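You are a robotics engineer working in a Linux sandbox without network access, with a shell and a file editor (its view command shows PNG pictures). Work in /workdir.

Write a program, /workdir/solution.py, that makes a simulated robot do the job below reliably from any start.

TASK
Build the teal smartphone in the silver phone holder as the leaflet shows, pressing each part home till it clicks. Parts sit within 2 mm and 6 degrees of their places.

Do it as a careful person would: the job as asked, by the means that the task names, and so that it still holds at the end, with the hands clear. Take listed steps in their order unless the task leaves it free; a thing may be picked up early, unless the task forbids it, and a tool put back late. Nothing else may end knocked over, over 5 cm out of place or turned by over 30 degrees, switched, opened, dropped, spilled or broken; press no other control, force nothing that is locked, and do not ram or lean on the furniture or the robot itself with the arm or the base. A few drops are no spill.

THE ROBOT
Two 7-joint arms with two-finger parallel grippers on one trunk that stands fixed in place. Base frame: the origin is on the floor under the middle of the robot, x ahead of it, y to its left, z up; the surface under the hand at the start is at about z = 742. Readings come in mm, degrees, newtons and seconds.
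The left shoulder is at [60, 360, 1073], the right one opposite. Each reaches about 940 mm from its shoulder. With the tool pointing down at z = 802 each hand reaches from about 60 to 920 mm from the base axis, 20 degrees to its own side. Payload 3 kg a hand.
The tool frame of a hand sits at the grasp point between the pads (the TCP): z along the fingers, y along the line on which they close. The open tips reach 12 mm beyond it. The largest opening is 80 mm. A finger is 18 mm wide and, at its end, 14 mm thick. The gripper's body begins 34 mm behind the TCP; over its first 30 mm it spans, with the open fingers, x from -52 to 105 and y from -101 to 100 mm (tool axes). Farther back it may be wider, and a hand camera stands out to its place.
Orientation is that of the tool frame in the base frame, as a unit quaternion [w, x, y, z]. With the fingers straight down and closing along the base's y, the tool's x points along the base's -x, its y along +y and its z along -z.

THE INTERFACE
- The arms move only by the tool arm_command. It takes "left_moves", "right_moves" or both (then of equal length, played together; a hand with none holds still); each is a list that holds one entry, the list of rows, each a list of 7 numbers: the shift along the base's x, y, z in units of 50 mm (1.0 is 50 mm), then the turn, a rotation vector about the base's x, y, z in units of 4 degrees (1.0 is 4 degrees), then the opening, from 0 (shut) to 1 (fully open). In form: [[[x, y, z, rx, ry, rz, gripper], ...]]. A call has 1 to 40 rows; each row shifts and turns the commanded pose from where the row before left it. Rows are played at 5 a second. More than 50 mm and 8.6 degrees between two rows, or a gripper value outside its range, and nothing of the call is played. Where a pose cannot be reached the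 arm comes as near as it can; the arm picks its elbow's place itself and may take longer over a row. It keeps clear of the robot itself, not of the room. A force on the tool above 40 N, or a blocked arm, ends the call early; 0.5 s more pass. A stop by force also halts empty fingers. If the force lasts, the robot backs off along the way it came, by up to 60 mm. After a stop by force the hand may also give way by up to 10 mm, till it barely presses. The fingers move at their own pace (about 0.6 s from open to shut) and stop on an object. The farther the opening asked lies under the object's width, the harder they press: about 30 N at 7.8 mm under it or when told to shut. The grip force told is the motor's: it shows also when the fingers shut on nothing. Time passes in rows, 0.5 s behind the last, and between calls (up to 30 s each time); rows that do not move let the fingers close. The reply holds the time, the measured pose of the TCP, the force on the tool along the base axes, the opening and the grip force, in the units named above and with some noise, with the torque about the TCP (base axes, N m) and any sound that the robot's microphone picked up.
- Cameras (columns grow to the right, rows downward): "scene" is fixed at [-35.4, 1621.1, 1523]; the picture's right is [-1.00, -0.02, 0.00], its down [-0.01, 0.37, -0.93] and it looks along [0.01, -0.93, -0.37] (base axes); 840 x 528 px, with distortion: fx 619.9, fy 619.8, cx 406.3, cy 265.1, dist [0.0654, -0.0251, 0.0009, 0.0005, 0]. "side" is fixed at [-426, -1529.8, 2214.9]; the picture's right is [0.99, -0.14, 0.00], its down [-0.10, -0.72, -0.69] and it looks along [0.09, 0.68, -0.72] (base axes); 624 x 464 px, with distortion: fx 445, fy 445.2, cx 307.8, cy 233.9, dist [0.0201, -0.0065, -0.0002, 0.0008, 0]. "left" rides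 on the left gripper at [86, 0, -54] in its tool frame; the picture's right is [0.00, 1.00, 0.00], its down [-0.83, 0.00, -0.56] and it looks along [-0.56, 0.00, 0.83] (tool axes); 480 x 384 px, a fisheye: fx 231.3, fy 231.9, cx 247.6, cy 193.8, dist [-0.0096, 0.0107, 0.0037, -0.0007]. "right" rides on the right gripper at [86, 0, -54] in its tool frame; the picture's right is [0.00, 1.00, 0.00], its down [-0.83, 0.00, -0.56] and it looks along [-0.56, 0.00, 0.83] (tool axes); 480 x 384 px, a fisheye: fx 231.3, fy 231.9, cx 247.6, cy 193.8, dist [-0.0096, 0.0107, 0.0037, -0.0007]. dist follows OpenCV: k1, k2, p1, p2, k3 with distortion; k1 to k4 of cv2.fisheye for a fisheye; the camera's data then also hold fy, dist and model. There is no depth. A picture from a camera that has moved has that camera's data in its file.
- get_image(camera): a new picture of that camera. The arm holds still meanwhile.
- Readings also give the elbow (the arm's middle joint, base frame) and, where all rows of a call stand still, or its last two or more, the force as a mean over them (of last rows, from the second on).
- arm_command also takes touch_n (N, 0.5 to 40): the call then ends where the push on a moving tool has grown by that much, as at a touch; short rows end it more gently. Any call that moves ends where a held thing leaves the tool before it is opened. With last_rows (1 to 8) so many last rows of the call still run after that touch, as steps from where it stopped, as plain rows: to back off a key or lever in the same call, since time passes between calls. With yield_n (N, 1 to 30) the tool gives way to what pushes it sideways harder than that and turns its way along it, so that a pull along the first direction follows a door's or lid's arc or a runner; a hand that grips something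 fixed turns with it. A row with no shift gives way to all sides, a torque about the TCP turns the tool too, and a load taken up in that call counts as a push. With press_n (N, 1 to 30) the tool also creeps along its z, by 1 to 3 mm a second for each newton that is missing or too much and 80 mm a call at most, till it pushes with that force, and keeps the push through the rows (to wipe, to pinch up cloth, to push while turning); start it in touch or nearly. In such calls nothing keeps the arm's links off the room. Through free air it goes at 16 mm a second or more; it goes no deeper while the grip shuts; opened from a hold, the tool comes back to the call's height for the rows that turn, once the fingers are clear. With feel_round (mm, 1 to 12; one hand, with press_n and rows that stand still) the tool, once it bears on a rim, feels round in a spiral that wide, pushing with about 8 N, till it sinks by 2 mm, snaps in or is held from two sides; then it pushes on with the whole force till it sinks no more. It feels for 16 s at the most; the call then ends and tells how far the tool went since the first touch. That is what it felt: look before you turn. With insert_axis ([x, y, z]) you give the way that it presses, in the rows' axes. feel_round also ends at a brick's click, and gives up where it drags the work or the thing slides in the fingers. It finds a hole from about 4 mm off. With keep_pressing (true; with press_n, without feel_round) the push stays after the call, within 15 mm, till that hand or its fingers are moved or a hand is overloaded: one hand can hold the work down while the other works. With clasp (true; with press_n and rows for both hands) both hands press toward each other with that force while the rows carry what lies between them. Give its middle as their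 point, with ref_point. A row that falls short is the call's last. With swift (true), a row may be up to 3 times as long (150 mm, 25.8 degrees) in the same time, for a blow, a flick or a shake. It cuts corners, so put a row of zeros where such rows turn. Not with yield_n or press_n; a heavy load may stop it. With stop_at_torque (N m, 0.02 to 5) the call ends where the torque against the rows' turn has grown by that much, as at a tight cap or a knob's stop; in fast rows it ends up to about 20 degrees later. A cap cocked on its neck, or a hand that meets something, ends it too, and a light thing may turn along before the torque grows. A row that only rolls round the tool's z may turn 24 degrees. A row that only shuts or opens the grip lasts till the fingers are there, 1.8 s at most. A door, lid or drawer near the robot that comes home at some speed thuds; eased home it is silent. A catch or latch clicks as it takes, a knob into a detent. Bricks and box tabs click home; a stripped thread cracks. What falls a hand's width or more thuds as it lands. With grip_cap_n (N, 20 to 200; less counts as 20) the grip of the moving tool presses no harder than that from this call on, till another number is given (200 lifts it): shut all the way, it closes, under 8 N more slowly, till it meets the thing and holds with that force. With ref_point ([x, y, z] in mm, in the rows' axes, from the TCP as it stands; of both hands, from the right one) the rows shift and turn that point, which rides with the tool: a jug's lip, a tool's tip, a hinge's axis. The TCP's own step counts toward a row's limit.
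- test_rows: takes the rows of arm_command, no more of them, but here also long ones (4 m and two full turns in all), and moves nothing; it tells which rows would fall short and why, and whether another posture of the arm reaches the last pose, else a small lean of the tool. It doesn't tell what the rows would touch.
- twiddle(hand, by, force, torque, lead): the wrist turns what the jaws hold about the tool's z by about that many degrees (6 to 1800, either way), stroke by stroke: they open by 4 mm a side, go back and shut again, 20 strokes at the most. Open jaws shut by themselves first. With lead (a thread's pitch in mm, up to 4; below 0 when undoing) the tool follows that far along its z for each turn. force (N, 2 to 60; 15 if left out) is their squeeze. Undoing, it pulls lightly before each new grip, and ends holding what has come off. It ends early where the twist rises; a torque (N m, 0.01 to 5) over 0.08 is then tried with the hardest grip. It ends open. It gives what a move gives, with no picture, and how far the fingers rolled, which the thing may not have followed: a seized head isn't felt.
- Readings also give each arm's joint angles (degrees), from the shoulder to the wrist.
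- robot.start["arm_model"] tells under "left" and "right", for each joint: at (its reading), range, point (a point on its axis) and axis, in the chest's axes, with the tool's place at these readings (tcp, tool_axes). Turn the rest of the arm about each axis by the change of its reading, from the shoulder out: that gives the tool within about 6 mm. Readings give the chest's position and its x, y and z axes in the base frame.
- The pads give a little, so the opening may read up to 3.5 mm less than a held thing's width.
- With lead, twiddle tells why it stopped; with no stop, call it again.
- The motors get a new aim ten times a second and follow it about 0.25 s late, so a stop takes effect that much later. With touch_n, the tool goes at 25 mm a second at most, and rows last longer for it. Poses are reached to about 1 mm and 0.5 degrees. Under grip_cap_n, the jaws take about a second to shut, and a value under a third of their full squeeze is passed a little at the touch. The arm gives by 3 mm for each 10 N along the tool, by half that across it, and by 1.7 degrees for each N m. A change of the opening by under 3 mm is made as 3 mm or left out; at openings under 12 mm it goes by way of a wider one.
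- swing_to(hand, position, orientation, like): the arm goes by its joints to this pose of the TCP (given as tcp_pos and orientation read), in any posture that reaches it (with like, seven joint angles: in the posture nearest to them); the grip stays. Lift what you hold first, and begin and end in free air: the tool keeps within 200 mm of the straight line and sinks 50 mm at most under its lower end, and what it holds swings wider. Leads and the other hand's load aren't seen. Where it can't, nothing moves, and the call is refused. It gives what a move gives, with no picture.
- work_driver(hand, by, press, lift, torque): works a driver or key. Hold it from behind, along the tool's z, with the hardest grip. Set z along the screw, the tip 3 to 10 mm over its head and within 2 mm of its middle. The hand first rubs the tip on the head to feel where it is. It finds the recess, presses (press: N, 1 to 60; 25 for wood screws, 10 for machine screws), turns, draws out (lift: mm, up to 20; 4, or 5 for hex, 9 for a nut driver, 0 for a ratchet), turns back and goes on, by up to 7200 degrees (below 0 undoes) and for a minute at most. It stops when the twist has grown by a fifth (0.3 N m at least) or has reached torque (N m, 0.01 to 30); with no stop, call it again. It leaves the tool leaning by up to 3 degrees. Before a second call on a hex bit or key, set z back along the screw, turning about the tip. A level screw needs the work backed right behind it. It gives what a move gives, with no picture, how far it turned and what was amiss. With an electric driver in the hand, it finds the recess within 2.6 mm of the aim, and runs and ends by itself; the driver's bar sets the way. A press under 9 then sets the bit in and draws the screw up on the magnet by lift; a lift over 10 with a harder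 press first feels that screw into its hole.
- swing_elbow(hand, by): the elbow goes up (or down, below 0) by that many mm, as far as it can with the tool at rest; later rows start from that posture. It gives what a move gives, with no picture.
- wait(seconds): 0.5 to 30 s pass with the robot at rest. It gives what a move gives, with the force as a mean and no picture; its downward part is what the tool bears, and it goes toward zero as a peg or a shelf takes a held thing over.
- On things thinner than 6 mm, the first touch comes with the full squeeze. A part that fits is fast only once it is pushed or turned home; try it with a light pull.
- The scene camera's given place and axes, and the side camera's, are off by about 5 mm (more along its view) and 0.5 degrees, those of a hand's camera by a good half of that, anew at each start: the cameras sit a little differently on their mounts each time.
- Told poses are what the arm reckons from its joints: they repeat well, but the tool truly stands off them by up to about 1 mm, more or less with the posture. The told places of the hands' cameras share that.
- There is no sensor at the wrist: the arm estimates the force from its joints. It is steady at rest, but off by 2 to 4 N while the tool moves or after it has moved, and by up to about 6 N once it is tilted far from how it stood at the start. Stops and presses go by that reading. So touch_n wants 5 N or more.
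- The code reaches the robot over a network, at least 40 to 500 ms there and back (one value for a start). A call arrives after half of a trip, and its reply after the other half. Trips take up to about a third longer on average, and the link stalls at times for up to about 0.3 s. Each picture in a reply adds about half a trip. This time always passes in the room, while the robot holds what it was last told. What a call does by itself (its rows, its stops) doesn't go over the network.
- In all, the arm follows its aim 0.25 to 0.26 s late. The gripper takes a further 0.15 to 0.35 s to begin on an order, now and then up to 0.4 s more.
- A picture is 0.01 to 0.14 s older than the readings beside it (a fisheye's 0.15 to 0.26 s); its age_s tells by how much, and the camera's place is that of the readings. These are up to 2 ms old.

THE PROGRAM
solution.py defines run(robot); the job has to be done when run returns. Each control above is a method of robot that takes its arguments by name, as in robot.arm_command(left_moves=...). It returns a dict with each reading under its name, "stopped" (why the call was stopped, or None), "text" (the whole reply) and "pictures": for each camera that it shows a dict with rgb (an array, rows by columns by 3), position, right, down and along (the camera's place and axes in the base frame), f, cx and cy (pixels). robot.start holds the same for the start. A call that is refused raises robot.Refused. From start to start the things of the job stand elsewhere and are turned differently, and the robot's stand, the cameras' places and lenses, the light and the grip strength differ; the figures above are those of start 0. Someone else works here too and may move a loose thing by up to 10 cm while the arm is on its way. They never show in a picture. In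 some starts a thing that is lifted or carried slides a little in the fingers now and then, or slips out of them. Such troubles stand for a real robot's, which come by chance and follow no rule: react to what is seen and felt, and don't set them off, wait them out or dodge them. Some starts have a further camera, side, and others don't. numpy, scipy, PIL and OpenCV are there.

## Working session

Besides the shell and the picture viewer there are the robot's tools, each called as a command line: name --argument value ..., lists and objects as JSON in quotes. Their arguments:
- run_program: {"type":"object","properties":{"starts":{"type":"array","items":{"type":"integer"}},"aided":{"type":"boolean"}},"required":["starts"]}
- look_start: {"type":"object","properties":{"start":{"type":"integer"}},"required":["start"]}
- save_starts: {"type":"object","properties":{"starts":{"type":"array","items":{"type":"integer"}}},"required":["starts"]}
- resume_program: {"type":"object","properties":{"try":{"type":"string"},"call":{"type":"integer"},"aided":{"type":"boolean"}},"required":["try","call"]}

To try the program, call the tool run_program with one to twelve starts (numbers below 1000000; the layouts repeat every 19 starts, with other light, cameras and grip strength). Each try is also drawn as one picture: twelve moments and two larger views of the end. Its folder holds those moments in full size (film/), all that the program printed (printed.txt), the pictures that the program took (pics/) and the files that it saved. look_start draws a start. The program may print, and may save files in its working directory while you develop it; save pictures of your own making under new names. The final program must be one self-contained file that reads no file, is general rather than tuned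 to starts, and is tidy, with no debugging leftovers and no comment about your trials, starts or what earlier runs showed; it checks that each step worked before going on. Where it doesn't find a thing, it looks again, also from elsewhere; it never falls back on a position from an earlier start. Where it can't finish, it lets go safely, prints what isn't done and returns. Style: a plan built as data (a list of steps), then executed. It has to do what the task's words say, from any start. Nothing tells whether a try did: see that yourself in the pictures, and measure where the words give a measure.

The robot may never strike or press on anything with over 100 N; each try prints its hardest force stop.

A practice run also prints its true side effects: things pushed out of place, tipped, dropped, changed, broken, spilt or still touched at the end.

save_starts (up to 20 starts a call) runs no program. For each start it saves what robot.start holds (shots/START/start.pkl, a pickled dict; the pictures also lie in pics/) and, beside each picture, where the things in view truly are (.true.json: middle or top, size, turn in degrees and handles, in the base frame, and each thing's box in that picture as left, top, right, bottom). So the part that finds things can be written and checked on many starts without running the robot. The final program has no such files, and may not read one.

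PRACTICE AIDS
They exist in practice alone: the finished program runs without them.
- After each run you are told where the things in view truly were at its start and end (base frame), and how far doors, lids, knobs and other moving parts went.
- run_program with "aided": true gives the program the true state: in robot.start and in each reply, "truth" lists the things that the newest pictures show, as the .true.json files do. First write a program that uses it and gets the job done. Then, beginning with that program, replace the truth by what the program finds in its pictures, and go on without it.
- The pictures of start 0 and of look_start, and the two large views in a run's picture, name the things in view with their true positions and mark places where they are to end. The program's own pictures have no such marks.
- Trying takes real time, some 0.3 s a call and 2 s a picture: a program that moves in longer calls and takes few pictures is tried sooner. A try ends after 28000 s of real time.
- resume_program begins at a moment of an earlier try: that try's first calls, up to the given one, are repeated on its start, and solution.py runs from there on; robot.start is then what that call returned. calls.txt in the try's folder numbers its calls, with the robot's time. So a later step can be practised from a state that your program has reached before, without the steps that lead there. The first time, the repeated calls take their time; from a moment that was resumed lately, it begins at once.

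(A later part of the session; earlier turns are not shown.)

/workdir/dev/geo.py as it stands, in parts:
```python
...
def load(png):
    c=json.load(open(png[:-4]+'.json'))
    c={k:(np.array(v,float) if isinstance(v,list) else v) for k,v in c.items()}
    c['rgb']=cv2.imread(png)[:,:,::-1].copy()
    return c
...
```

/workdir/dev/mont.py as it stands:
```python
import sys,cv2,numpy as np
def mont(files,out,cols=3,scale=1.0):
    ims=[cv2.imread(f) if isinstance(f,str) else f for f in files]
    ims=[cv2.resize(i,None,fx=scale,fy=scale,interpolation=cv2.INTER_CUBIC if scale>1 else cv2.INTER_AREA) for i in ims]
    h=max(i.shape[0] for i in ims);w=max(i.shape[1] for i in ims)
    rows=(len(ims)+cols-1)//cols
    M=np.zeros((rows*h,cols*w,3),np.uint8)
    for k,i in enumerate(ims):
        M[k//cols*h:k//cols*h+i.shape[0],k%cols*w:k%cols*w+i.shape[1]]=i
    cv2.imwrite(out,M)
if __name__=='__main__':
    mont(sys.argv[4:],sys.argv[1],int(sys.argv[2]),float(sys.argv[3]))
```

View /workdir/v/a.png

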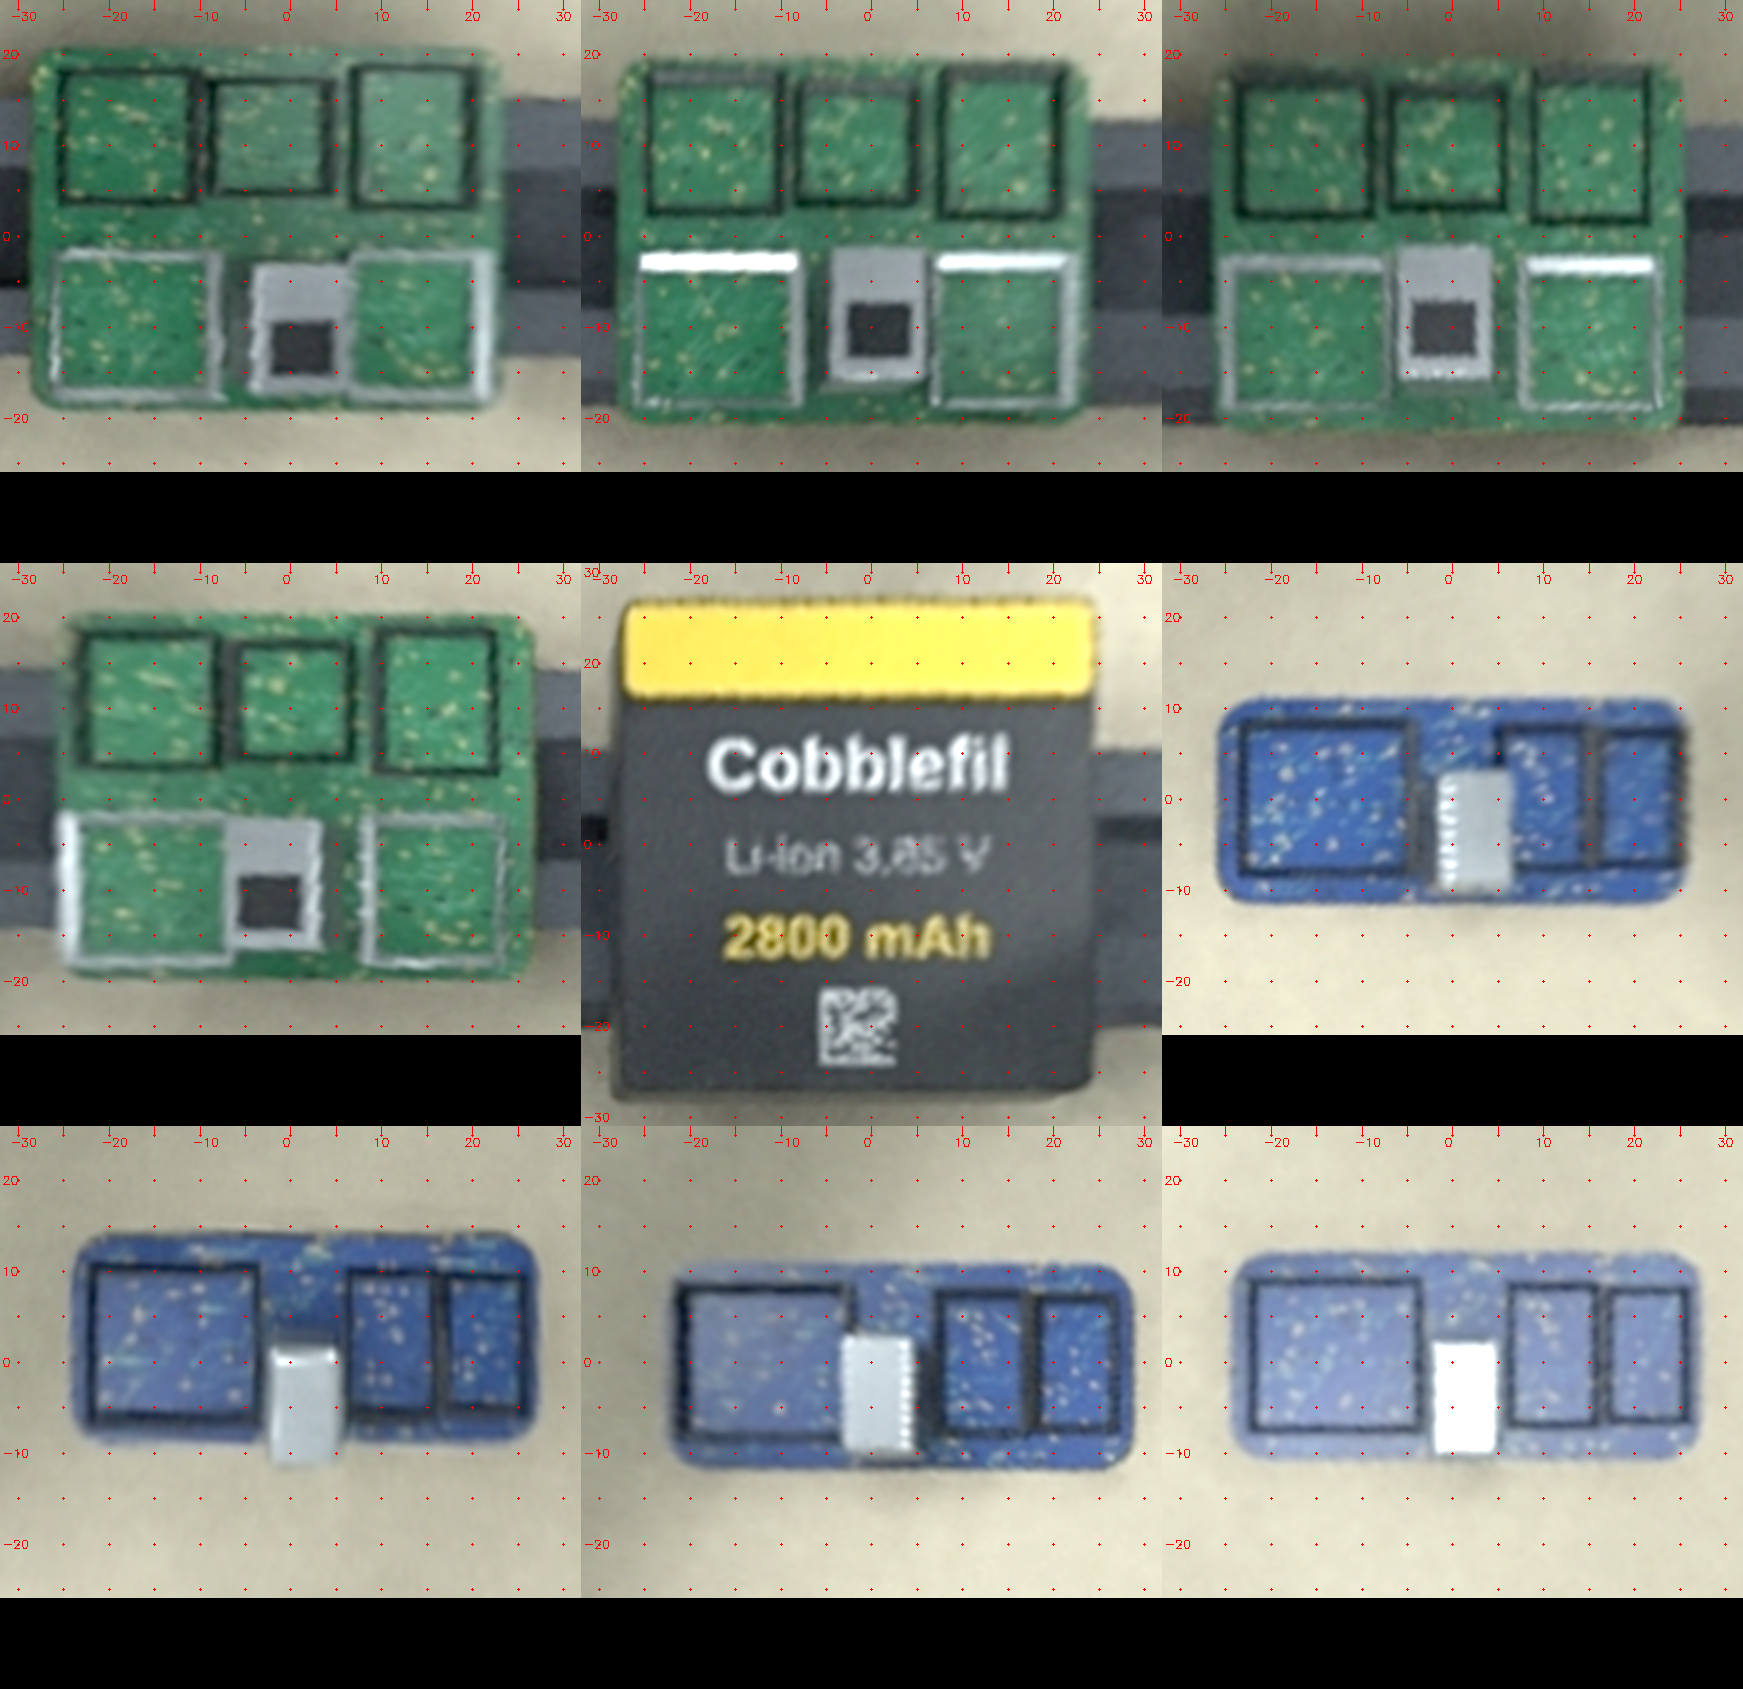

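View /workdir/v/b.png

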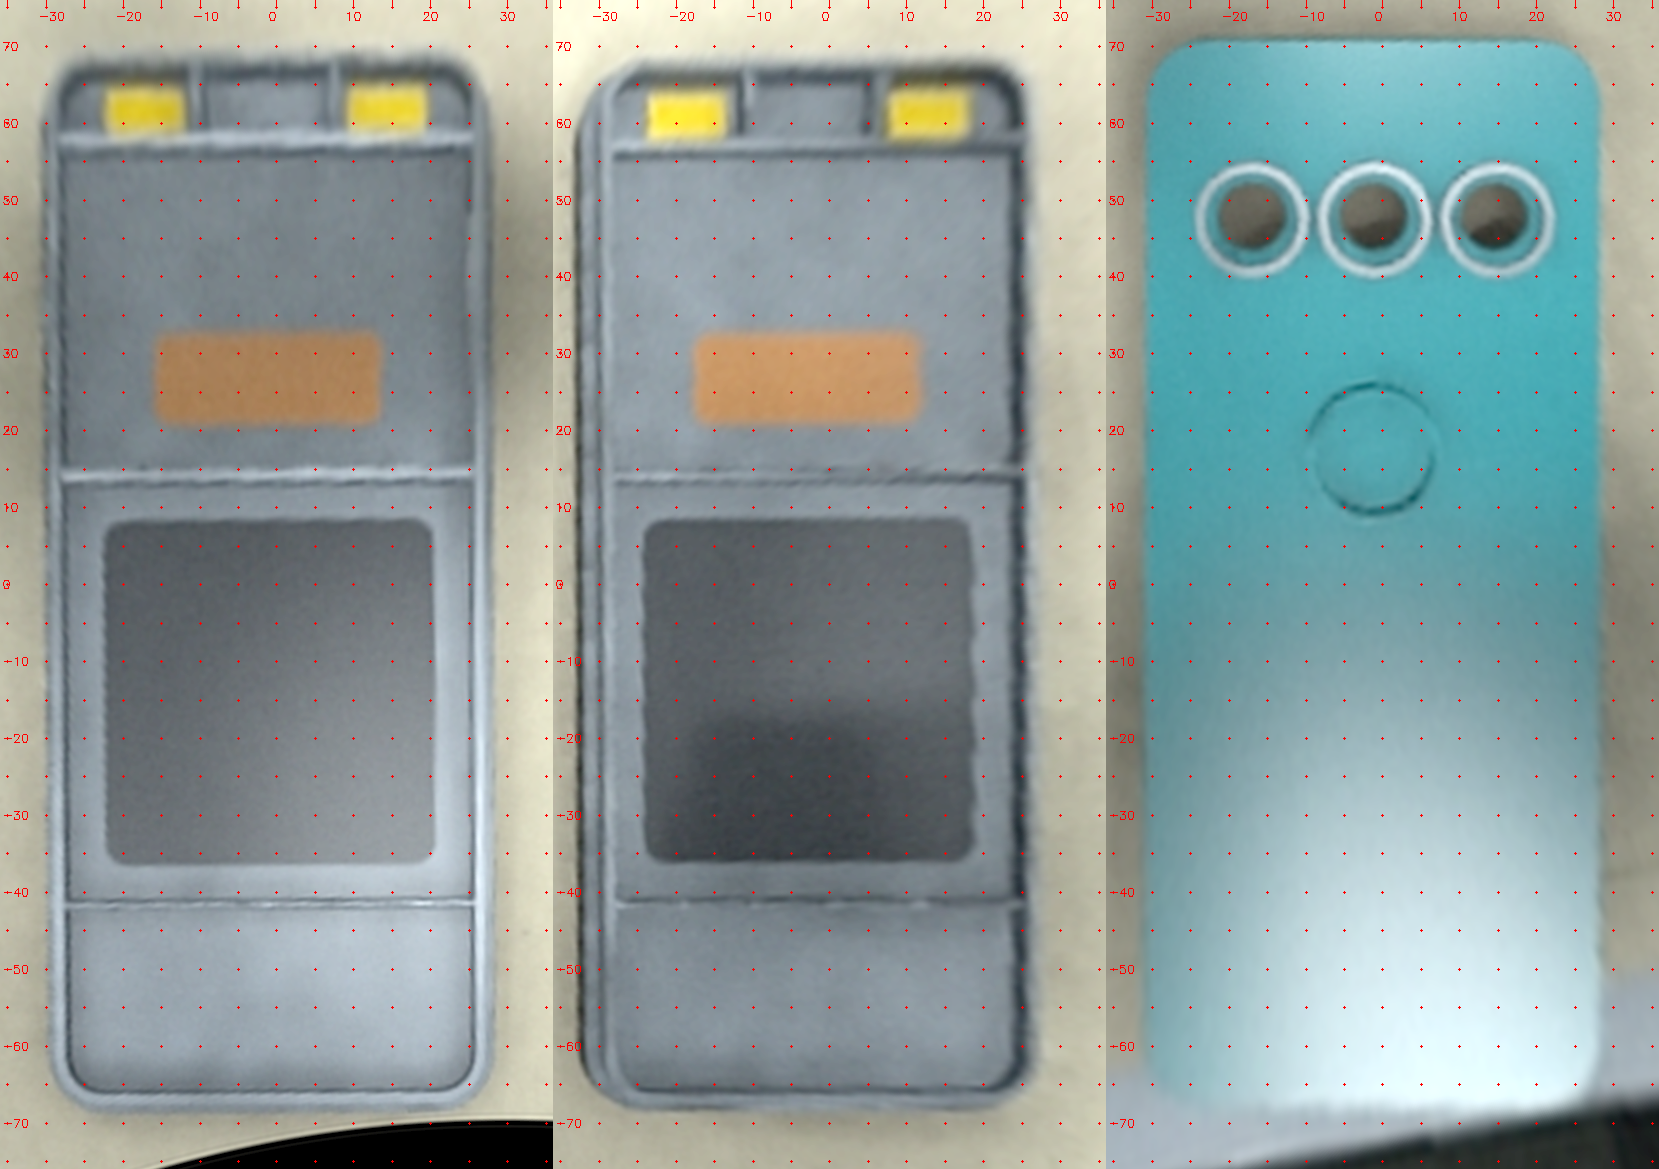

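```bash
cd /workdir/dev; mkdir -p src; cat > src/a_head.py <<'E'
"""Builds the teal smartphone in its holder, part by part, as the leaflet shows.

Every thing is described as a few coloured prisms. Poses come from drawing that
description into the hand cameras' pictures and fitting it to them.
Units are mm, degrees and newtons; poses are 4 x 4 matrices.
"""
import itertools
from collections import namedtuple
from dataclasses import dataclass, field

import cv2
import numpy as np
from scipy.spatial.transform import Rotation

E
cat > src/b_geom.py <<'E'

# ---------------------------------------------------------------- poses

def pose(x=0.0, y=0.0, z=0.0, yaw=0.0):
    c, s = np.cos(np.radians(yaw)), np.sin(np.radians(yaw))
    return np.array([[c, -s, 0, x], [s, c, 0, y], [0, 0, 1, z], [0, 0, 0, 1]], float)


def rigid(rotation, position):
    result = np.eye(4)
    result[:3, :3], result[:3, 3] = rotation, position
    return result


def turn(vector):
    return Rotation.from_rotvec(vector, degrees=True).as_matrix()


def turn_between(start, end):
    return Rotation.from_matrix(end[:3, :3] @ start[:3, :3].T).as_rotvec(degrees=True)


def nudged(frame, twist):
    """Shifts a frame and turns it about its own origin, both in its parent's axes."""
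    return rigid(turn(twist[3:]) @ frame[:3, :3], frame[:3, 3] + twist[:3])


def twist_between(start, end):
    return np.r_[end[:3, 3] - start[:3, 3], turn_between(start, end)]


def inverse(frame):
    return rigid(frame[:3, :3].T, -frame[:3, :3].T @ frame[:3, 3])


def apply(frame, points):
    return np.asarray(points, float) @ frame[:3, :3].T + frame[:3, 3]


def yaw_of(frame):
    return np.degrees(np.arctan2(frame[1, 0] - frame[0, 1], frame[0, 0] + frame[1, 1]))


def tilt_of(frame):
    return np.degrees(np.arccos(np.clip(frame[2, 2], -1, 1)))


def levelled(frame):
    return pose(*frame[:3, 3], yaw_of(frame))


def wrapped(angle, period=360.0):
    return (angle + period / 2) % period - period / 2


# ---------------------------------------------------------------- shapes

Prism = namedtuple("Prism", "colour outline bottom top hole")


def rect(width, length, x=0.0, y=0.0, radius=0.0):
    """A rectangle's outline, counter-clockwise, with rounded corners."""
    points = []
    for quarter, (sx, sy) in enumerate([(1, 1), (-1, 1), (-1, -1), (1, -1)]):
        for angle in np.radians(90 * quarter + np.linspace(0, 90, 4 if radius else 1)):
            points.append([x + sx * (width / 2 - radius) + radius * np.cos(angle),
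                           y + sy * (length / 2 - radius) + radius * np.sin(angle)])
    return np.array(points)


def disc(diameter, x=0.0, y=0.0):
    angles = np.linspace(0, 2 * np.pi, 20 if diameter > 3 else 8, endpoint=False)
    return np.c_[x + diameter / 2 * np.cos(angles), y + diameter / 2 * np.sin(angles)]


def solid(colour, outline, bottom, top, hole=None):
    return Prism(colour, np.asarray(outline, float), bottom, top, hole)


def mark(colour, outline, z, hole=None):
    return solid(colour, outline, z, z, hole)


def placed(prisms, frame):
    """The prisms moved by a frame that keeps them upright."""
    def move(outline):
        return None if outline is None else outline @ frame[:2, :2].T + frame[:2, 3]
    return [Prism(p.colour, move(p.outline), p.bottom + frame[2, 3], p.top + frame[2, 3], move(p.hole))
            for p in prisms]


def subdivided(outline, longest=14.0):
    """Adds points along long edges, which the fisheye bends."""
    ends = np.roll(outline, -1, axis=0)
    return np.concatenate([np.linspace(a, b, int(np.linalg.norm(b - a) / longest) + 1, endpoint=False)
                           for a, b in zip(outline, ends)])


class Shape:
    """Upright prisms, cut into layers that can be painted from the bottom up."""

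    def __init__(self, prisms):
        self.prisms = prisms
        self.labels = {("ground", None): 0}
        levels = sorted({round(p.top, 1) for p in prisms})
        self.lids, lid_points, walls, wall_keys = [], [], [], []
        for prism in prisms:
            rings = [subdivided(prism.outline)]
            if prism.hole is not None:
                rings.append(subdivided(prism.hole[::-1]))
            spans = []
            for ring in rings:
                first = sum(map(len, lid_points))
                spans.append(slice(first, first + len(ring)))
                lid_points.append(np.c_[ring, np.full(len(ring), prism.top)])
            self.lids.append((round(prism.top, 1), self.label(prism.colour, None), spans))
            if prism.top == prism.bottom:
                continue
            cuts = [prism.bottom] + [z for z in levels if prism.bottom < z < round(prism.top, 1)] + [prism.top]
            for ring in rings:
                for a, b in zip(ring, np.roll(ring, -1, axis=0)):
                    facing = int(np.round(np.arctan2(a[0] - b[0], b[1] - a[1]) / (np.pi / 2))) % 4
                    for low, high in zip(cuts, cuts[1:]):
                        walls.append([[*a, low], [*b, low], [*b, high], [*a, high]])
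                        wall_keys.append((round(high, 1), self.label(prism.colour, facing)))
        self.lid_points = np.concatenate(lid_points)
        self.walls = np.array(walls).reshape(-1, 4, 3)
        self.wall_keys = wall_keys
        self.points = np.concatenate([self.lid_points, self.walls[:, 0]])
        self.height = self.points[:, 2].max()
        self.radius = np.linalg.norm(self.points[:, :2], axis=1).max()

    def label(self, colour, facing):
        return self.labels.setdefault((colour, facing), len(self.labels))

    def colours(self):
        return np.array([np.multiply(COLOURS[name], 1.0 if facing is None else SIDE_SHADE)
                         for name, facing in self.labels], np.float32)

    def paint(self, size, project, eye):
        """Label picture of the shape as seen from eye, given in the shape's own axes."""
        canvas = np.zeros(size, np.uint8)
        along, sight = self.walls[:, 1] - self.walls[:, 0], eye - self.walls[:, :2].mean(axis=1)
        seen = np.flatnonzero(along[:, 1] * sight[:, 0] > along[:, 0] * sight[:, 1])
        wall_pixels = np.round(project(self.walls[seen]) * 16).astype(np.int32)
        lid_pixels = np.round(project(self.lid_points) * 16).astype(np.int32)
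        distance = np.linalg.norm(sight[:, :2], axis=1)
        jobs = [(self.wall_keys[i][0], -distance[i], self.wall_keys[i][1], [quad]) for i, quad in zip(seen, wall_pixels)]
        jobs += [(z, order, label, [lid_pixels[s] for s in spans]) for order, (z, label, spans) in enumerate(self.lids)]
        for _, _, label, rings in sorted(jobs, key=lambda job: job[:2]):
            cv2.fillPoly(canvas, rings, label, cv2.LINE_8, 4)
        return canvas

E
cat > src/d_fit.py <<'E'

# ---------------------------------------------------------------- pictures

class View:
    """A hand camera's picture with the camera's pose and the pixels that show the room."""

    def __init__(self, picture, camera, blur=0.8):
        self.rgb = picture["rgb"].astype(np.float32)
        self.focal = np.array([picture["f"], picture["fy"]])
        self.centre = np.array([picture["cx"], picture["cy"]])
        self.bend = np.r_[np.asarray(picture["dist"])[::-1], 1.0]
        self.camera, self.blur = camera, blur
        rows, columns = np.indices(self.rgb.shape[:2])
        self.clear = np.hypot(*((np.dstack([columns, rows]) - self.centre) / self.focal).T).T < LENS_FIELD

    def project(self, points):
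        local = (points - self.camera[:3, 3]) @ self.camera[:3, :3]
        off_axis = np.maximum(np.hypot(local[..., 0], local[..., 1]), 1e-9)
        angle = np.arctan2(off_axis, local[..., 2])
        scale = angle * np.polyval(self.bend, np.minimum(angle, 1.5) ** 2) / off_axis
        return local[..., :2] * scale[..., None] * self.focal + self.centre

    def rays(self, pixels):
        flat = (np.asarray(pixels, float) - self.centre) / self.focal
        bent = np.maximum(np.hypot(flat[..., 0], flat[..., 1]), 1e-9)
        angle = bent
        for _ in range(3):
            angle = bent / np.polyval(self.bend, angle ** 2)
        local = np.concatenate([flat * (np.sin(angle) / bent)[..., None], np.cos(angle)[..., None]], axis=-1)
        return local @ self.camera[:3, :3].T

    def on_plane(self, pixels, frame, z):
        """Where the pixels' rays meet the plane at height z of a frame."""
        rays, eye = self.rays(pixels), self.camera[:3, 3]
        reach = (z - (eye - frame[:3, 3]) @ frame[:3, 2]) / np.minimum(rays @ frame[:3, 2], -1e-3)
        return eye + rays * reach[..., None]

    def outline(self, points, margin=0):
        """Mask of the points' convex hull in the picture."""
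        mask = np.zeros(self.clear.shape, np.uint8)
        hull = cv2.convexHull(np.round(self.project(points)).astype(np.int32))
        cv2.fillPoly(mask, [hull], 1)
        if margin:
            cv2.polylines(mask, [hull], True, 1, 2 * margin)
        return mask > 0

    def coverage(self, shape, frame, margin):
        """The window round a shape and, for each label, its share of each pixel there."""
        pixels = self.project(apply(frame, shape.points))
        low = np.maximum(np.floor(pixels.min(axis=0)).astype(int) - margin, 0)
        high = np.minimum(np.ceil(pixels.max(axis=0)).astype(int) + margin, self.clear.shape[::-1])
        width, height = high - low
        if min(width, height) < 2 * margin:
            return None
        fine = 3 if width * height > 10000 else 5
        canvas = shape.paint((height * fine, width * fine),
                             lambda points: (self.project(apply(frame, points)) - low + 0.5) * fine - 0.5,
                             apply(inverse(frame), self.camera[:3, 3]))
        labels = np.flatnonzero(cv2.calcHist([canvas], [0], None, [256], [0, 256]))
        shares = [cv2.resize(cv2.compare(canvas, int(label), cv2.CMP_EQ), (width, height), interpolation=cv2.INTER_AREA)
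                  for label in labels]
        return np.s_[low[1]:high[1], low[0]:high[0]], labels, np.dstack(shares).astype(np.float32) / 255


def smoothed(stack, sigma):
    return cv2.GaussianBlur(stack, (2 * int(2.5 * sigma + 0.5) + 1,) * 2, sigma).reshape(stack.shape) if sigma else stack


Match = namedtuple("Match", "normal pull score residual colours pixels")


def compare(view, shape, frame, soften=0.0, hidden=None):
    """How a shape at a pose agrees with a picture, and which twist would improve that.

    The faces' colours are solved for, near their usual ones, and slow changes of
    shading are taken out, so that the light matters little.
    """
    reach = int(4 + 2 * soften)
    drawn = view.coverage(shape, frame, reach + 2)
    if drawn is None:
        return None
    window, labels, shares = drawn
    usable = view.clear[window] if hidden is None else view.clear[window] & ~hidden[window]
    is_edge = (np.abs(np.diff(shares, axis=1, append=shares[:, -1:])).max(axis=2) > 0.2) \
        | (np.abs(np.diff(shares, axis=0, append=shares[-1:])).max(axis=2) > 0.2)
    near = cv2.distanceTransform((~is_edge).astype(np.uint8), cv2.DIST_L2, 3)
    used = usable & (near < reach)
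    if used.sum() < 40:
        return None
    body = 1 - shares[..., :1] if labels[0] == 0 else np.ones_like(shares[..., :1])
    shadow = smoothed(body, 3.0) * (1 - body)
    basis = smoothed(np.dstack([shares, shadow]), float(np.hypot(view.blur, soften)))
    weight, box = used.astype(np.float32)[..., None], (2 * reach + 1,) * 2
    spread = cv2.blur(weight, box)[used][:, None]

    def detail(stack):
        return stack[used] - cv2.blur(stack * weight, box).reshape(stack.shape)[used] / spread

    picture, pattern = detail(smoothed(view.rgb[window], soften)), detail(basis)
    usual = np.r_[shape.colours()[labels], [np.multiply(COLOURS["ground"], -0.4)]].astype(np.float32)
    expected = pattern @ usual
    usual *= max(float((expected * picture).sum() / (expected ** 2).sum()), 0.2)
    trust, ridge = np.ones((len(picture), 1), np.float32), COLOUR_STIFFNESS * np.eye(len(usual))
    for _ in range(2):
        weighted = pattern * trust
        gram = np.linalg.inv(weighted.T @ pattern + ridge)
        colours = (gram @ (weighted.T @ picture + COLOUR_STIFFNESS * usual)).astype(np.float32)
        error = picture - pattern @ colours
        misfit = (error ** 2).mean(axis=1, keepdims=True)
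        trust = 1 / (1 + misfit / (9 * np.median(misfit) + 4))

    model = basis @ colours
    slopes = detail(np.dstack([np.gradient(model, axis=1), np.gradient(model, axis=0)]))
    rows, columns = np.nonzero(used)
    points = view.on_plane(np.c_[columns + window[1].start, rows + window[0].start], frame, 0.7 * shape.height)
    here = view.project(points)
    shifts = np.stack([view.project(points + 0.1 * axis) - here for axis in np.eye(3)], axis=2) * 10
    turns = np.cross((points - frame[:3, 3])[:, None], shifts) * np.radians(1)
    flow = np.concatenate([shifts, turns], axis=2).astype(np.float32)
    change = -(slopes[:, :3, None] * flow[:, None, 0] + slopes[:, 3:, None] * flow[:, None, 1])
    flat = change.reshape(len(change), -1)
    absorbed = ((pattern * trust).T @ flat).reshape(-1, 3, 6)
    trusted = (change * trust[..., None]).reshape(-1, 6)
    noise = NOISE_FACTOR * (float((trust * misfit).mean()) + 1) * (1 + soften) ** 2
    normal = trusted.T @ change.reshape(-1, 6) - np.einsum("kci,kl,lcj->ij", absorbed, gram, absorbed, optimize=True)
    score = 1 - float((error ** 2).sum() / (picture ** 2).sum())
    return Match(normal / noise, trusted.T @ error.ravel() / noise, score, float(misfit.mean()),
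                 dict(zip(labels, colours)), int(used.sum()))


Fit = namedtuple("Fit", "pose score normal")


def fit(views, shape, guess, slack, softens=(2.0, 1.0, 0.0), hidden=None):
    """Refines a pose in all views at once; slack is how far each of its six freedoms may be off."""
    frame, prior = guess, np.diag(1 / np.square(slack))
    for soften in softens:
        for _ in range(8):
            matches = [compare(view, shape, frame, soften, hidden and hidden(view)) for view in views]
            matches = [match for match in matches if match]
            if not matches:
                return Fit(guess, 0.0, np.zeros((6, 6)))
            normal = sum(match.normal for match in matches)
            step = np.linalg.solve(normal + prior, sum(m.pull for m in matches) + prior @ twist_between(frame, guess))
            size = np.linalg.norm(step[:3]) + np.radians(np.linalg.norm(step[3:])) * shape.radius
            frame = nudged(frame, step * min(1.0, (1.5 + soften) / max(size, 1e-9)))
            if size < 0.05 + 0.15 * soften:
                break
    return Fit(frame, float(np.mean([match.score for match in matches])), normal)

E
cat > models0.py <<'E'
LENS_FIELD=1.0; SIDE_SHADE=0.55; COLOUR_STIFFNESS=0.3; NOISE_FACTOR=20
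COLOURS=dict(ground=(140,135,110),silver=(130,135,140),black=(30,30,32),pad=(38,40,42),yellow=(190,160,20),screw=(170,175,180),
 frame=(95,100,108),rim=(105,112,120),glass=(20,20,22),foil=(52,54,56),copper=(150,90,50),gold=(190,165,40),green=(35,85,48),blue=(35,55,110),steel=(120,125,130),
 teal=(20,115,120),hole=(40,40,35),white=(175,180,178),cell=(38,38,40),lens=(30,45,90),brass=(135,105,30),cobalt=(35,70,140),red=(150,35,25),amber=(130,85,20),finger=(130,135,135),rubber=(30,30,28))
def holder(W=92,L=180,r=6,H=8,pw=44,pl=110,ph=10.5,bx=30.6,by=70.6,bt=5,bh=17,bl=20,be=13,t0=76.5,t1=87.5,tw=10.5,sx=41,sy=84,sd=6.5,sh=9.5):
    P=[solid('silver',rect(W,L,radius=r),0,H),solid('pad',rect(pw,pl),H,ph),mark('yellow',[[-tw,t0],[tw,t0],[0,t1]],H)]
    for a in(-1,1):
        for b in(-1,1):
            o=np.array([[be,by],[bx,by],[bx,by-bl],[bx+bt,by-bl],[bx+bt,by+bt],[be,by+bt]])*[a,b]
            P+=[solid('black',o[::a*b],H,bh),solid('screw',disc(sd,a*sx,b*sy),H,sh)]
    return P
def frame(W=60,L=140,r=8,g=1.5,f=3.5,H=6,ww=56.4,wl=136.4,t=1.4,y1=-42.3,y2=14,y3=58,rh=5,rt=1,ex=8.3,fw=44,fl=46,fy=-14,cw=30,cl=12,cy=27.3,gx=16,gy=62.5,gw=10,gl=6,gh=4.5):
    return [solid('glass',rect(W,L,radius=r),0,g),solid('frame',rect(W,L,radius=r),g,f),solid('rim',rect(ww,wl,radius=r-2),f,H,rect(ww-2*t,wl-2*t,radius=r-3))]+\
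     [solid('rim',rect(ww-2*t,rt,0,y),f,rh) for y in(y1,y2,y3)]+[solid('rim',rect(rt,wl/2-t-y3,a*ex,(wl/2-t+y3)/2),f,rh) for a in(-1,1)]+\
     [mark('foil',rect(fw,fl,0,fy,2.5),f),mark('copper',rect(cw,cl,0,cy,1.5),f)]+[solid('gold',rect(gw,gl,a*gx,gy,.5),f,gh) for a in(-1,1)]
def sock(c,w,l,x,y,z,cl,t,h): return solid(c,rect(w+2*cl+2*t,l+2*cl+2*t,x,y),z,z+h,rect(w+2*cl,l+2*cl,x,y))
def mainb(W=52.6,L=41,r=2.5,p=1.2,H=6,cl=.35,t=.8,h=1.4,x1=-16,x2=0,x3=16,y1=11,x4=-15.5,x5=16,y2=-10,sw=9,sl=13,sx=0,sy=-9.5,kw=7,kl=6,ky=-11):
    return [solid('green',rect(W,L,radius=r),0,p),sock('black',13,13,x1,y1,p,cl,t,h),sock('black',11,11,x2,y1,p,cl,t,h),sock('black',11,14,x3,y1,p,cl,t,h),sock('steel',16,14,x4,y2,p,cl,t,h),sock('steel',13,14,x5,y2,p,cl,t,h),solid('silver',rect(sw,sl,sx,sy),p,H),mark('pad',rect(kw,kl,sx,ky),H)]
def chg(W=52.6,L=23,r=4,p=1.2,H=6,cl=.35,t=.8,h=1.4,x1=-14.3,x2=9.7,x3=20.3,y1=0,y2=0,y3=0,sw=7,sl=12,sx=0,sy=-4.5):
    return [solid('blue',rect(W,L,radius=r),0,p),sock('black',17,15,x1,y1,p,cl,t,h),sock('black',8,14,x2,y2,p,cl,t,h),sock('black',7,13,x3,y3,p,cl,t,h),solid('silver',rect(sw,sl,sx,sy),p,H)]
def battery(W=52,L=54,r=2,H=6,s=10,qy=-20,q=8):
    return [solid('cell',rect(W,L,radius=r),0,H),mark('yellow',rect(W,s,0,L/2-s/2,1),H),mark('steel',rect(q,q,0,qy),H),mark('steel',rect(33,4.5,0,8.5),H),mark('brass',rect(29,4,0,-10.3),H)]
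def cover(W=60,L=140,r=8,H=10.6,x=16,y=47,do=14.6,di=12.6,h=1.4,dh=9,fy=16.5,fo=17.4,fi=15.6):
    return [solid('teal',rect(W,L,radius=r),0,H),solid('teal',disc(fo,0,fy),H,H+h,disc(fi,0,fy))]+[p for a in(-1,0,1) for p in (solid('steel',disc(do,a*x,y),H,H+h,disc(di,a*x,y)),mark('hole',disc(dh,a*x,y),H))]
def dots(dx,dy,z): return [mark('black',disc(1.1,a*dx,b*dy),z) for a in(-1,1) for b in(-1,0,1)]
def proc(W=16,L=14,H=4,dx=5,dy=4): return [solid('copper',rect(W,L,radius=.8),0,H)]+dots(dx,dy,H)
def radio(W=13,L=14,H=4,dx=3.5,dy=4): return [solid('steel',rect(W,L,radius=.8),0,H)]+dots(dx,dy,H)
def ear(W=15,L=7,H=6,a=11,b=3.2): return [solid('white',rect(W,L,radius=.8),0,H),mark('black',rect(a,b,radius=1.2),H)]
def mcam(W=13,H=7,a=9.8,b=6.6,c=3.4): return [solid('cell',rect(W,W,radius=.8),0,H),mark('steel',disc(a),H),mark('glass',disc(b),H),mark('lens',disc(c),H)]
def wide(W=11,H=6,a=9,c=3.2): return [solid('brass',rect(W,W,radius=.8),0,H),mark('black',disc(a),H),mark('lens',disc(c),H)]
def zoom(W=11,L=14,H=7,a=9,c=3): return [solid('cobalt',rect(W,L,radius=.8),0,H),mark('black',disc(a),H),mark('lens',disc(c),H)]
def spk(W=17,L=15,H=6,a=13.4,b=11.4,t=1.6): return [solid('cell',rect(W,L,radius=.8),0,H),mark('silver',rect(a,b,radius=2.5),H,rect(a-2*t,b-2*t,radius=1.5))]
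def vib(W=8,L=14,H=5,a=5,b=8): return [solid('steel',rect(W,L,radius=.8),0,H),mark('amber',rect(a,b,radius=.8),H)]
def port(W=7,L=13,H=6,a=4.5,b=1.4,d=3.6): return [solid('red',rect(W,L,radius=.8),0,H)]+[mark('gold',rect(a,b,0,k*d),H) for k in(-1,0,1)]
def cap(W=12,H=4,a=11.4,b=7.4,c=3.6): return [solid('black',disc(W),0,H),mark('steel',disc(a),H),mark('glass',disc(b),H),mark('lens',disc(c),H)]
def fp(W=15,H=4,a=12,b=10.6): return [solid('white',disc(W),0,H),mark('brass',disc(a),H,disc(b))]
E
cat > lib0.py <<'E'
import pickle,time,sys
for f in('src/a_head.py','src/b_geom.py','models0.py','src/d_fit.py'): exec(compile(open('/workdir/dev/'+f).read(),f,'exec'))
from mont import mont
def told(c):
    U,_,V=np.linalg.svd(np.array([c['right'],c['down'],c['along']]).T); return rigid(U@V,c['position'])
NOM=rigid(np.array([[0,1,0],[-.826,0,-.5637],[-.5637,0,.826]]).T,[86,0,-54])
def boxpts(x,y,z): return np.array(list(itertools.product(x,y,z)),float)
def mk(c,X=np.eye(4)):
    v=View(c,told(c)@X); tool=told(c)@inverse(NOM); w=c['w']/2
    for s in(-1,1):
        v.clear&=~v.outline(apply(tool,boxpts((-10,10),(s*w,s*(w+14)),(-7,13))),5)
        v.clear&=~v.outline(apply(tool,np.r_[boxpts((-10,10),(s*(w+7),s*(w+15)),(-6,)),boxpts((-11,11),(s*(w+8),s*(w+27)),(-22,-40))]),6)
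    v.clear[300:]=False
    return v
def overlay(v,shape,T,z=4,margin=12):
    px=v.project(apply(T,shape.points)); lo=np.maximum(px.min(0).astype(int)-margin,0); hi=np.minimum(px.max(0).astype(int)+margin,(480,384))
    im=v.rgb[lo[1]:hi[1],lo[0]:hi[0]].copy(); im[~v.clear[lo[1]:hi[1],lo[0]:hi[0]]]*=.6
    im=cv2.resize(im,None,fx=z,fy=z,interpolation=cv2.INTER_CUBIC); im=(np.clip(im/255,0,1)**.7*290).clip(0,255).astype(np.uint8)[:,:,::-1].copy()
    cv=shape.paint(im.shape[:2],lambda p:(v.project(apply(T,p))-lo+.5)*z-.5,apply(inverse(T),v.camera[:3,3]))
    e=(cv!=np.roll(cv,1,0))|(cv!=np.roll(cv,1,1)); im[e]=im[e]*.4+np.array([0,0,255])*.6
    return im
def show(T): return np.r_[T[:3,3],yaw_of(T),tilt_of(T)].round(2)
np.set_printoptions(suppress=True,linewidth=170)
E
cat > t1.py <<'E'
from lib0 import *
L=pickle.load(open('../runs/006_start0/log.pkl','rb'))
S=Shape(holder()); ims=[]
for i in range(26,41):
    v=mk(L[i]); t=time.time(); r=fit([v],S,pose(631,-79,742,-90),[5,5,5,1,1,2],(4,2,1,0)); print(i,show(r.pose),round(r.score,3),np.sqrt(np.diag(np.linalg.inv(r.normal))).round(3),round(time.time()-t,2))
    if i in(26,35): ims.append(overlay(v,S,r.pose,3))
mont(ims,'../v/a.png',2,1)
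E
python3 t1.py
```

```text
26 [635.82 -77.3  741.57 -90.18   0.66] 0.595 [0.029 0.027 0.056 0.119 0.04  0.022] 1.42
27 [635.61 -82.19 741.2  -89.8    1.34] 0.53 [0.031 0.058 0.077 0.092 0.065 0.033] 1.61
28 [632.44 -83.54 744.02 -90.23   3.37] 0.567 [0.043 0.061 0.063 0.076 0.101 0.06 ] 0.96
29 [628.25 -78.31 746.02 -89.44   1.17] 0.486 [0.03  0.053 0.069 0.089 0.064 0.032] 2.08
30 [627.86 -79.59 746.43 -89.86   0.37] 0.528 [0.025 0.028 0.055 0.12  0.042 0.022] 1.2
31 [629.05 -81.26 746.58 -89.82   0.33] 0.438 [0.03  0.037 0.066 0.114 0.063 0.025] 1.82
32 [631.19 -81.71 746.8  -89.69   0.49] 0.48 [0.042 0.028 0.043 0.065 0.059 0.025] 1.27
33 [632.88 -80.56 746.25 -89.86   0.25] 0.536 [0.024 0.034 0.062 0.103 0.054 0.023] 0.94
34 [631.17 -82.08 747.07 -89.72   0.96] 0.363 [0.026 0.041 0.072 0.102 0.052 0.027] 1.37
35 [629.17 -82.06 749.02 -89.61   2.3 ] 0.5 [0.045 0.029 0.075 0.074 0.068 0.028] 1.62
36 [628.31 -79.94 749.23 -89.77   2.17] 0.512 [0.059 0.019 0.064 0.074 0.062 0.026] 1.0
37 [628.41 -79.65 747.68 -89.91   1.38] 0.527 [0.043 0.047 0.123 0.122 0.109 0.04 ] 0.84
38 [628.67 -80.79 746.49 -89.63   0.3 ] 0.474 [0.034 0.043 0.053 0.131 0.054 0.031] 1.57
39 [631.3  -81.39 746.39 -89.71   0.34] 0.466 [0.025 0.028 0.046 0.074 0.043 0.021] 1.54
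40 [633.86 -80.65 748.8  -89.78   2.01] 0.509 [0.042 0.022 0.051 0.076 0.054 0.022] 1.72
```

View /workdir/v/a.png

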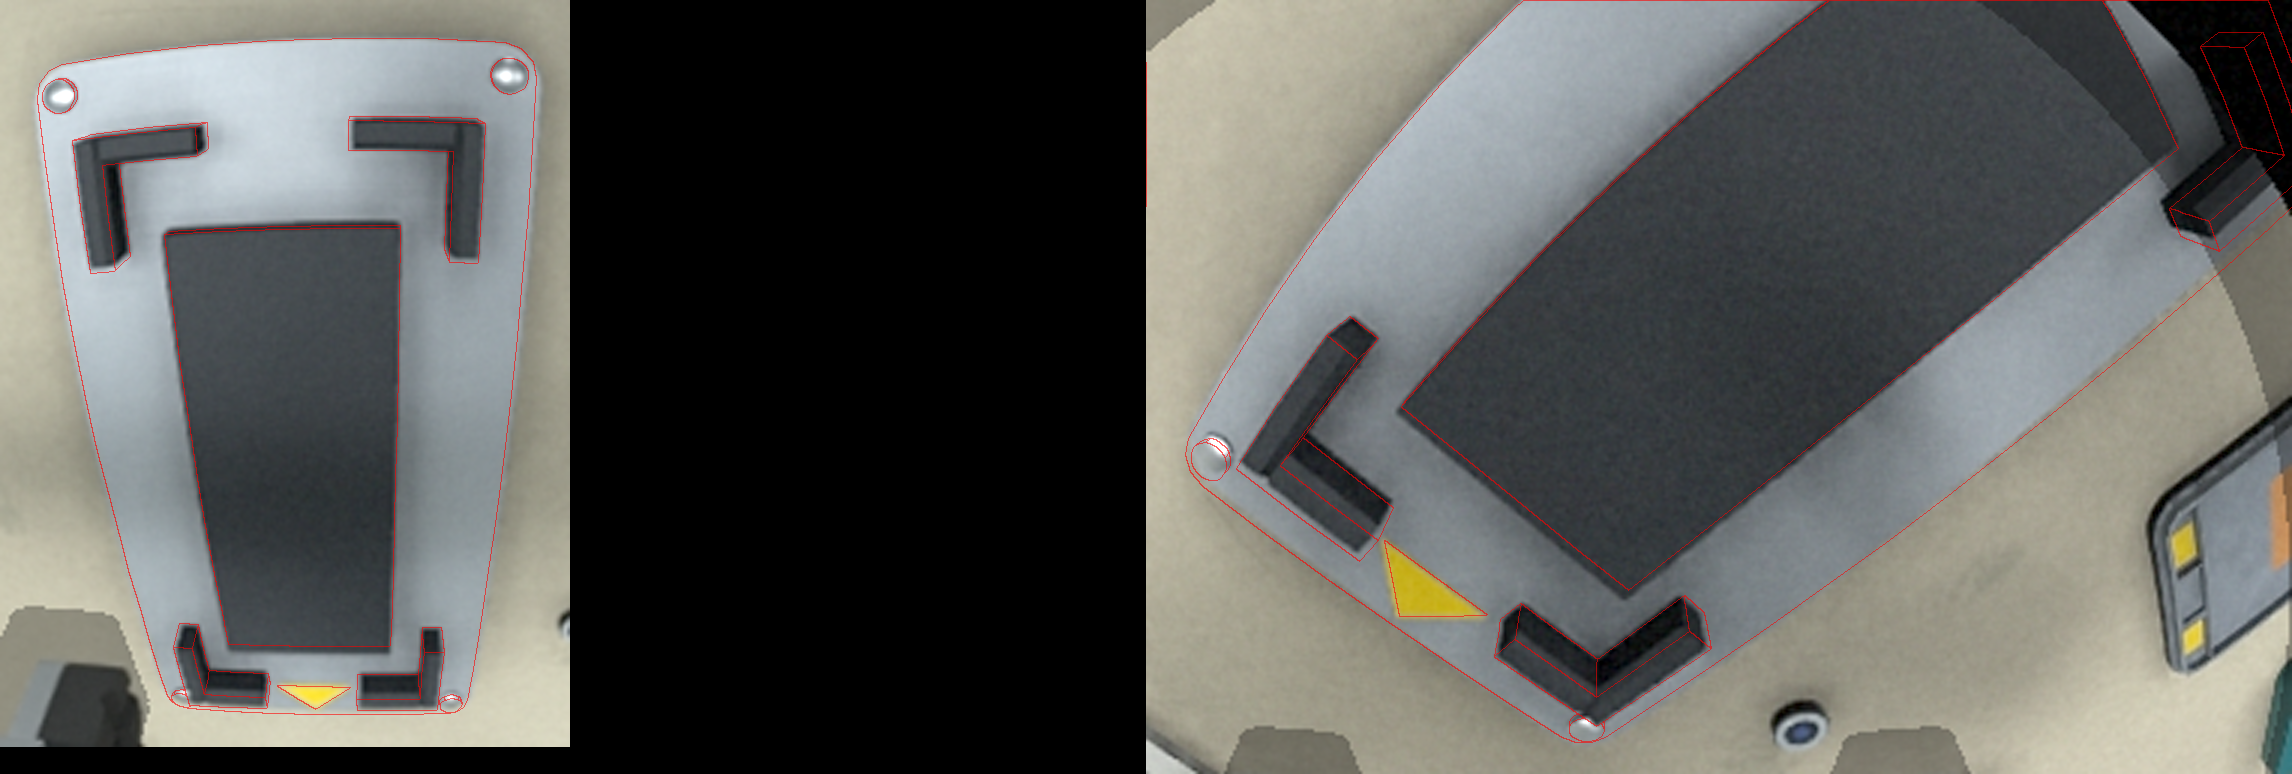

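```bash
cd /workdir/dev; sed -i "s/OB.append(ob('port',\[44,45,46,41,42\],(491,-115,742,80)))/OB.append(ob('port',[30,37,38,39],(477,-24,742,63)))/; /OB\[-1\]\['views'\]=/d; s/('spk',71,(467,-417,742,-18))):/('spk',70,(467,-417,742,-18))):/; s/OB.append(ob(f,range(i,i+3),p))/OB.append(ob(f,range(i,i+3) if f!='spk' else (68,71,72),p))/" dims.py; time python3 dims.py 2>&1 | tail -50
```

```text
/workdir/dev/dims.py:22: RuntimeWarning: invalid value encountered in scalar divide
  us=np.r_[S.colours()[labs],[np.multiply(COLOURS['ground'],-.4)]]; ex=A@us; g=(ex*y).sum()/(ex*ex).sum(); us=us*g
numpy/_core/fromnumeric.py:3860: RuntimeWarning: Mean of empty slice.
  return _methods._mean(a, axis=axis, dtype=dtype,
numpy/_core/_methods.py:144: RuntimeWarning: invalid value encountered in scalar divide
  ret = ret.dtype.type(ret / rcount)
/workdir/dev/dims.py:38: RuntimeWarning: Mean of empty slice.
  nz=NOISE_FACTOR*((tr*m).mean()+1)*(1+soften)**2
/workdir/dev/dims.py:39: RuntimeWarning: invalid value encountered in scalar divide
  return (Jt.T@J.reshape(Jt.shape)-np.einsum('kci,kl,lcj->ij',ab,G,ab))/nz,Jt.T@err.ravel()/nz,1-(err**2).sum()/(y**2).sum(),col
multiprocessing.pool.RemoteTraceback: 
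"""
Traceback (most recent call last):
  File "/workdir/dev/dims.py", line 42, in job
    return quad(v,globals()[name],par,free,T,soften)
  File "/workdir/dev/dims.py", line 14, in quad
    c0=cv(S,T); keys=list(S.labels); labs=np.unique(c0)
  File "/workdir/dev/dims.py", line 13, in cv
    def cv(S,T): return S.paint((h*fine,w*fine),lambda p:(v.project(apply(T,p))-lo+.5)*fine-.5,apply(inverse(T),v.camera[:3,3]))
                        ~~~~~~~^^^^^^^^^^^^^^^^^^^^^^^^^^^^^^^^^^^^^^^^^^^^^^^^^^^^^^^^^^^^^^^^^^^^^^^^^^^^^^^^^^^^^^^^^^^^^^^^^
  File "src/b_geom.py", line 142, in paint
    canvas = np.zeros(size, np.uint8)
ValueError: negative dimensions are not allowed
"""

The above exception was the direct cause of the following exception:

Traceback (most recent call last):
  File "/workdir/dev/dims.py", line 90, in <module>
    solve(OB,X,6,(1,.5,0,0,0,0)); pickle.dump((OB,X),open('dims.pkl','wb'))
    ~~~~~^^^^^^^^^^^^^^^^^^^^^^^
  File "/workdir/dev/dims.py", line 50, in solve
    with Pool(2) as p: Q=p.map(job,[(i,o['f'],o['par'],o['free'],o['M'][i],soften) for o,i in items],1)
                         ~~~~~^^^^^^^^^^^^^^^^^^^^^^^^^^^^^^^^^^^^^^^^^^^^^^^^^^^^^^^^^^^^^^^^^^^^^^^^^
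ValueError: negative dimensions are not allowed
real	0m24.707s
user	0m31.960s
sys	0m1.536s
```

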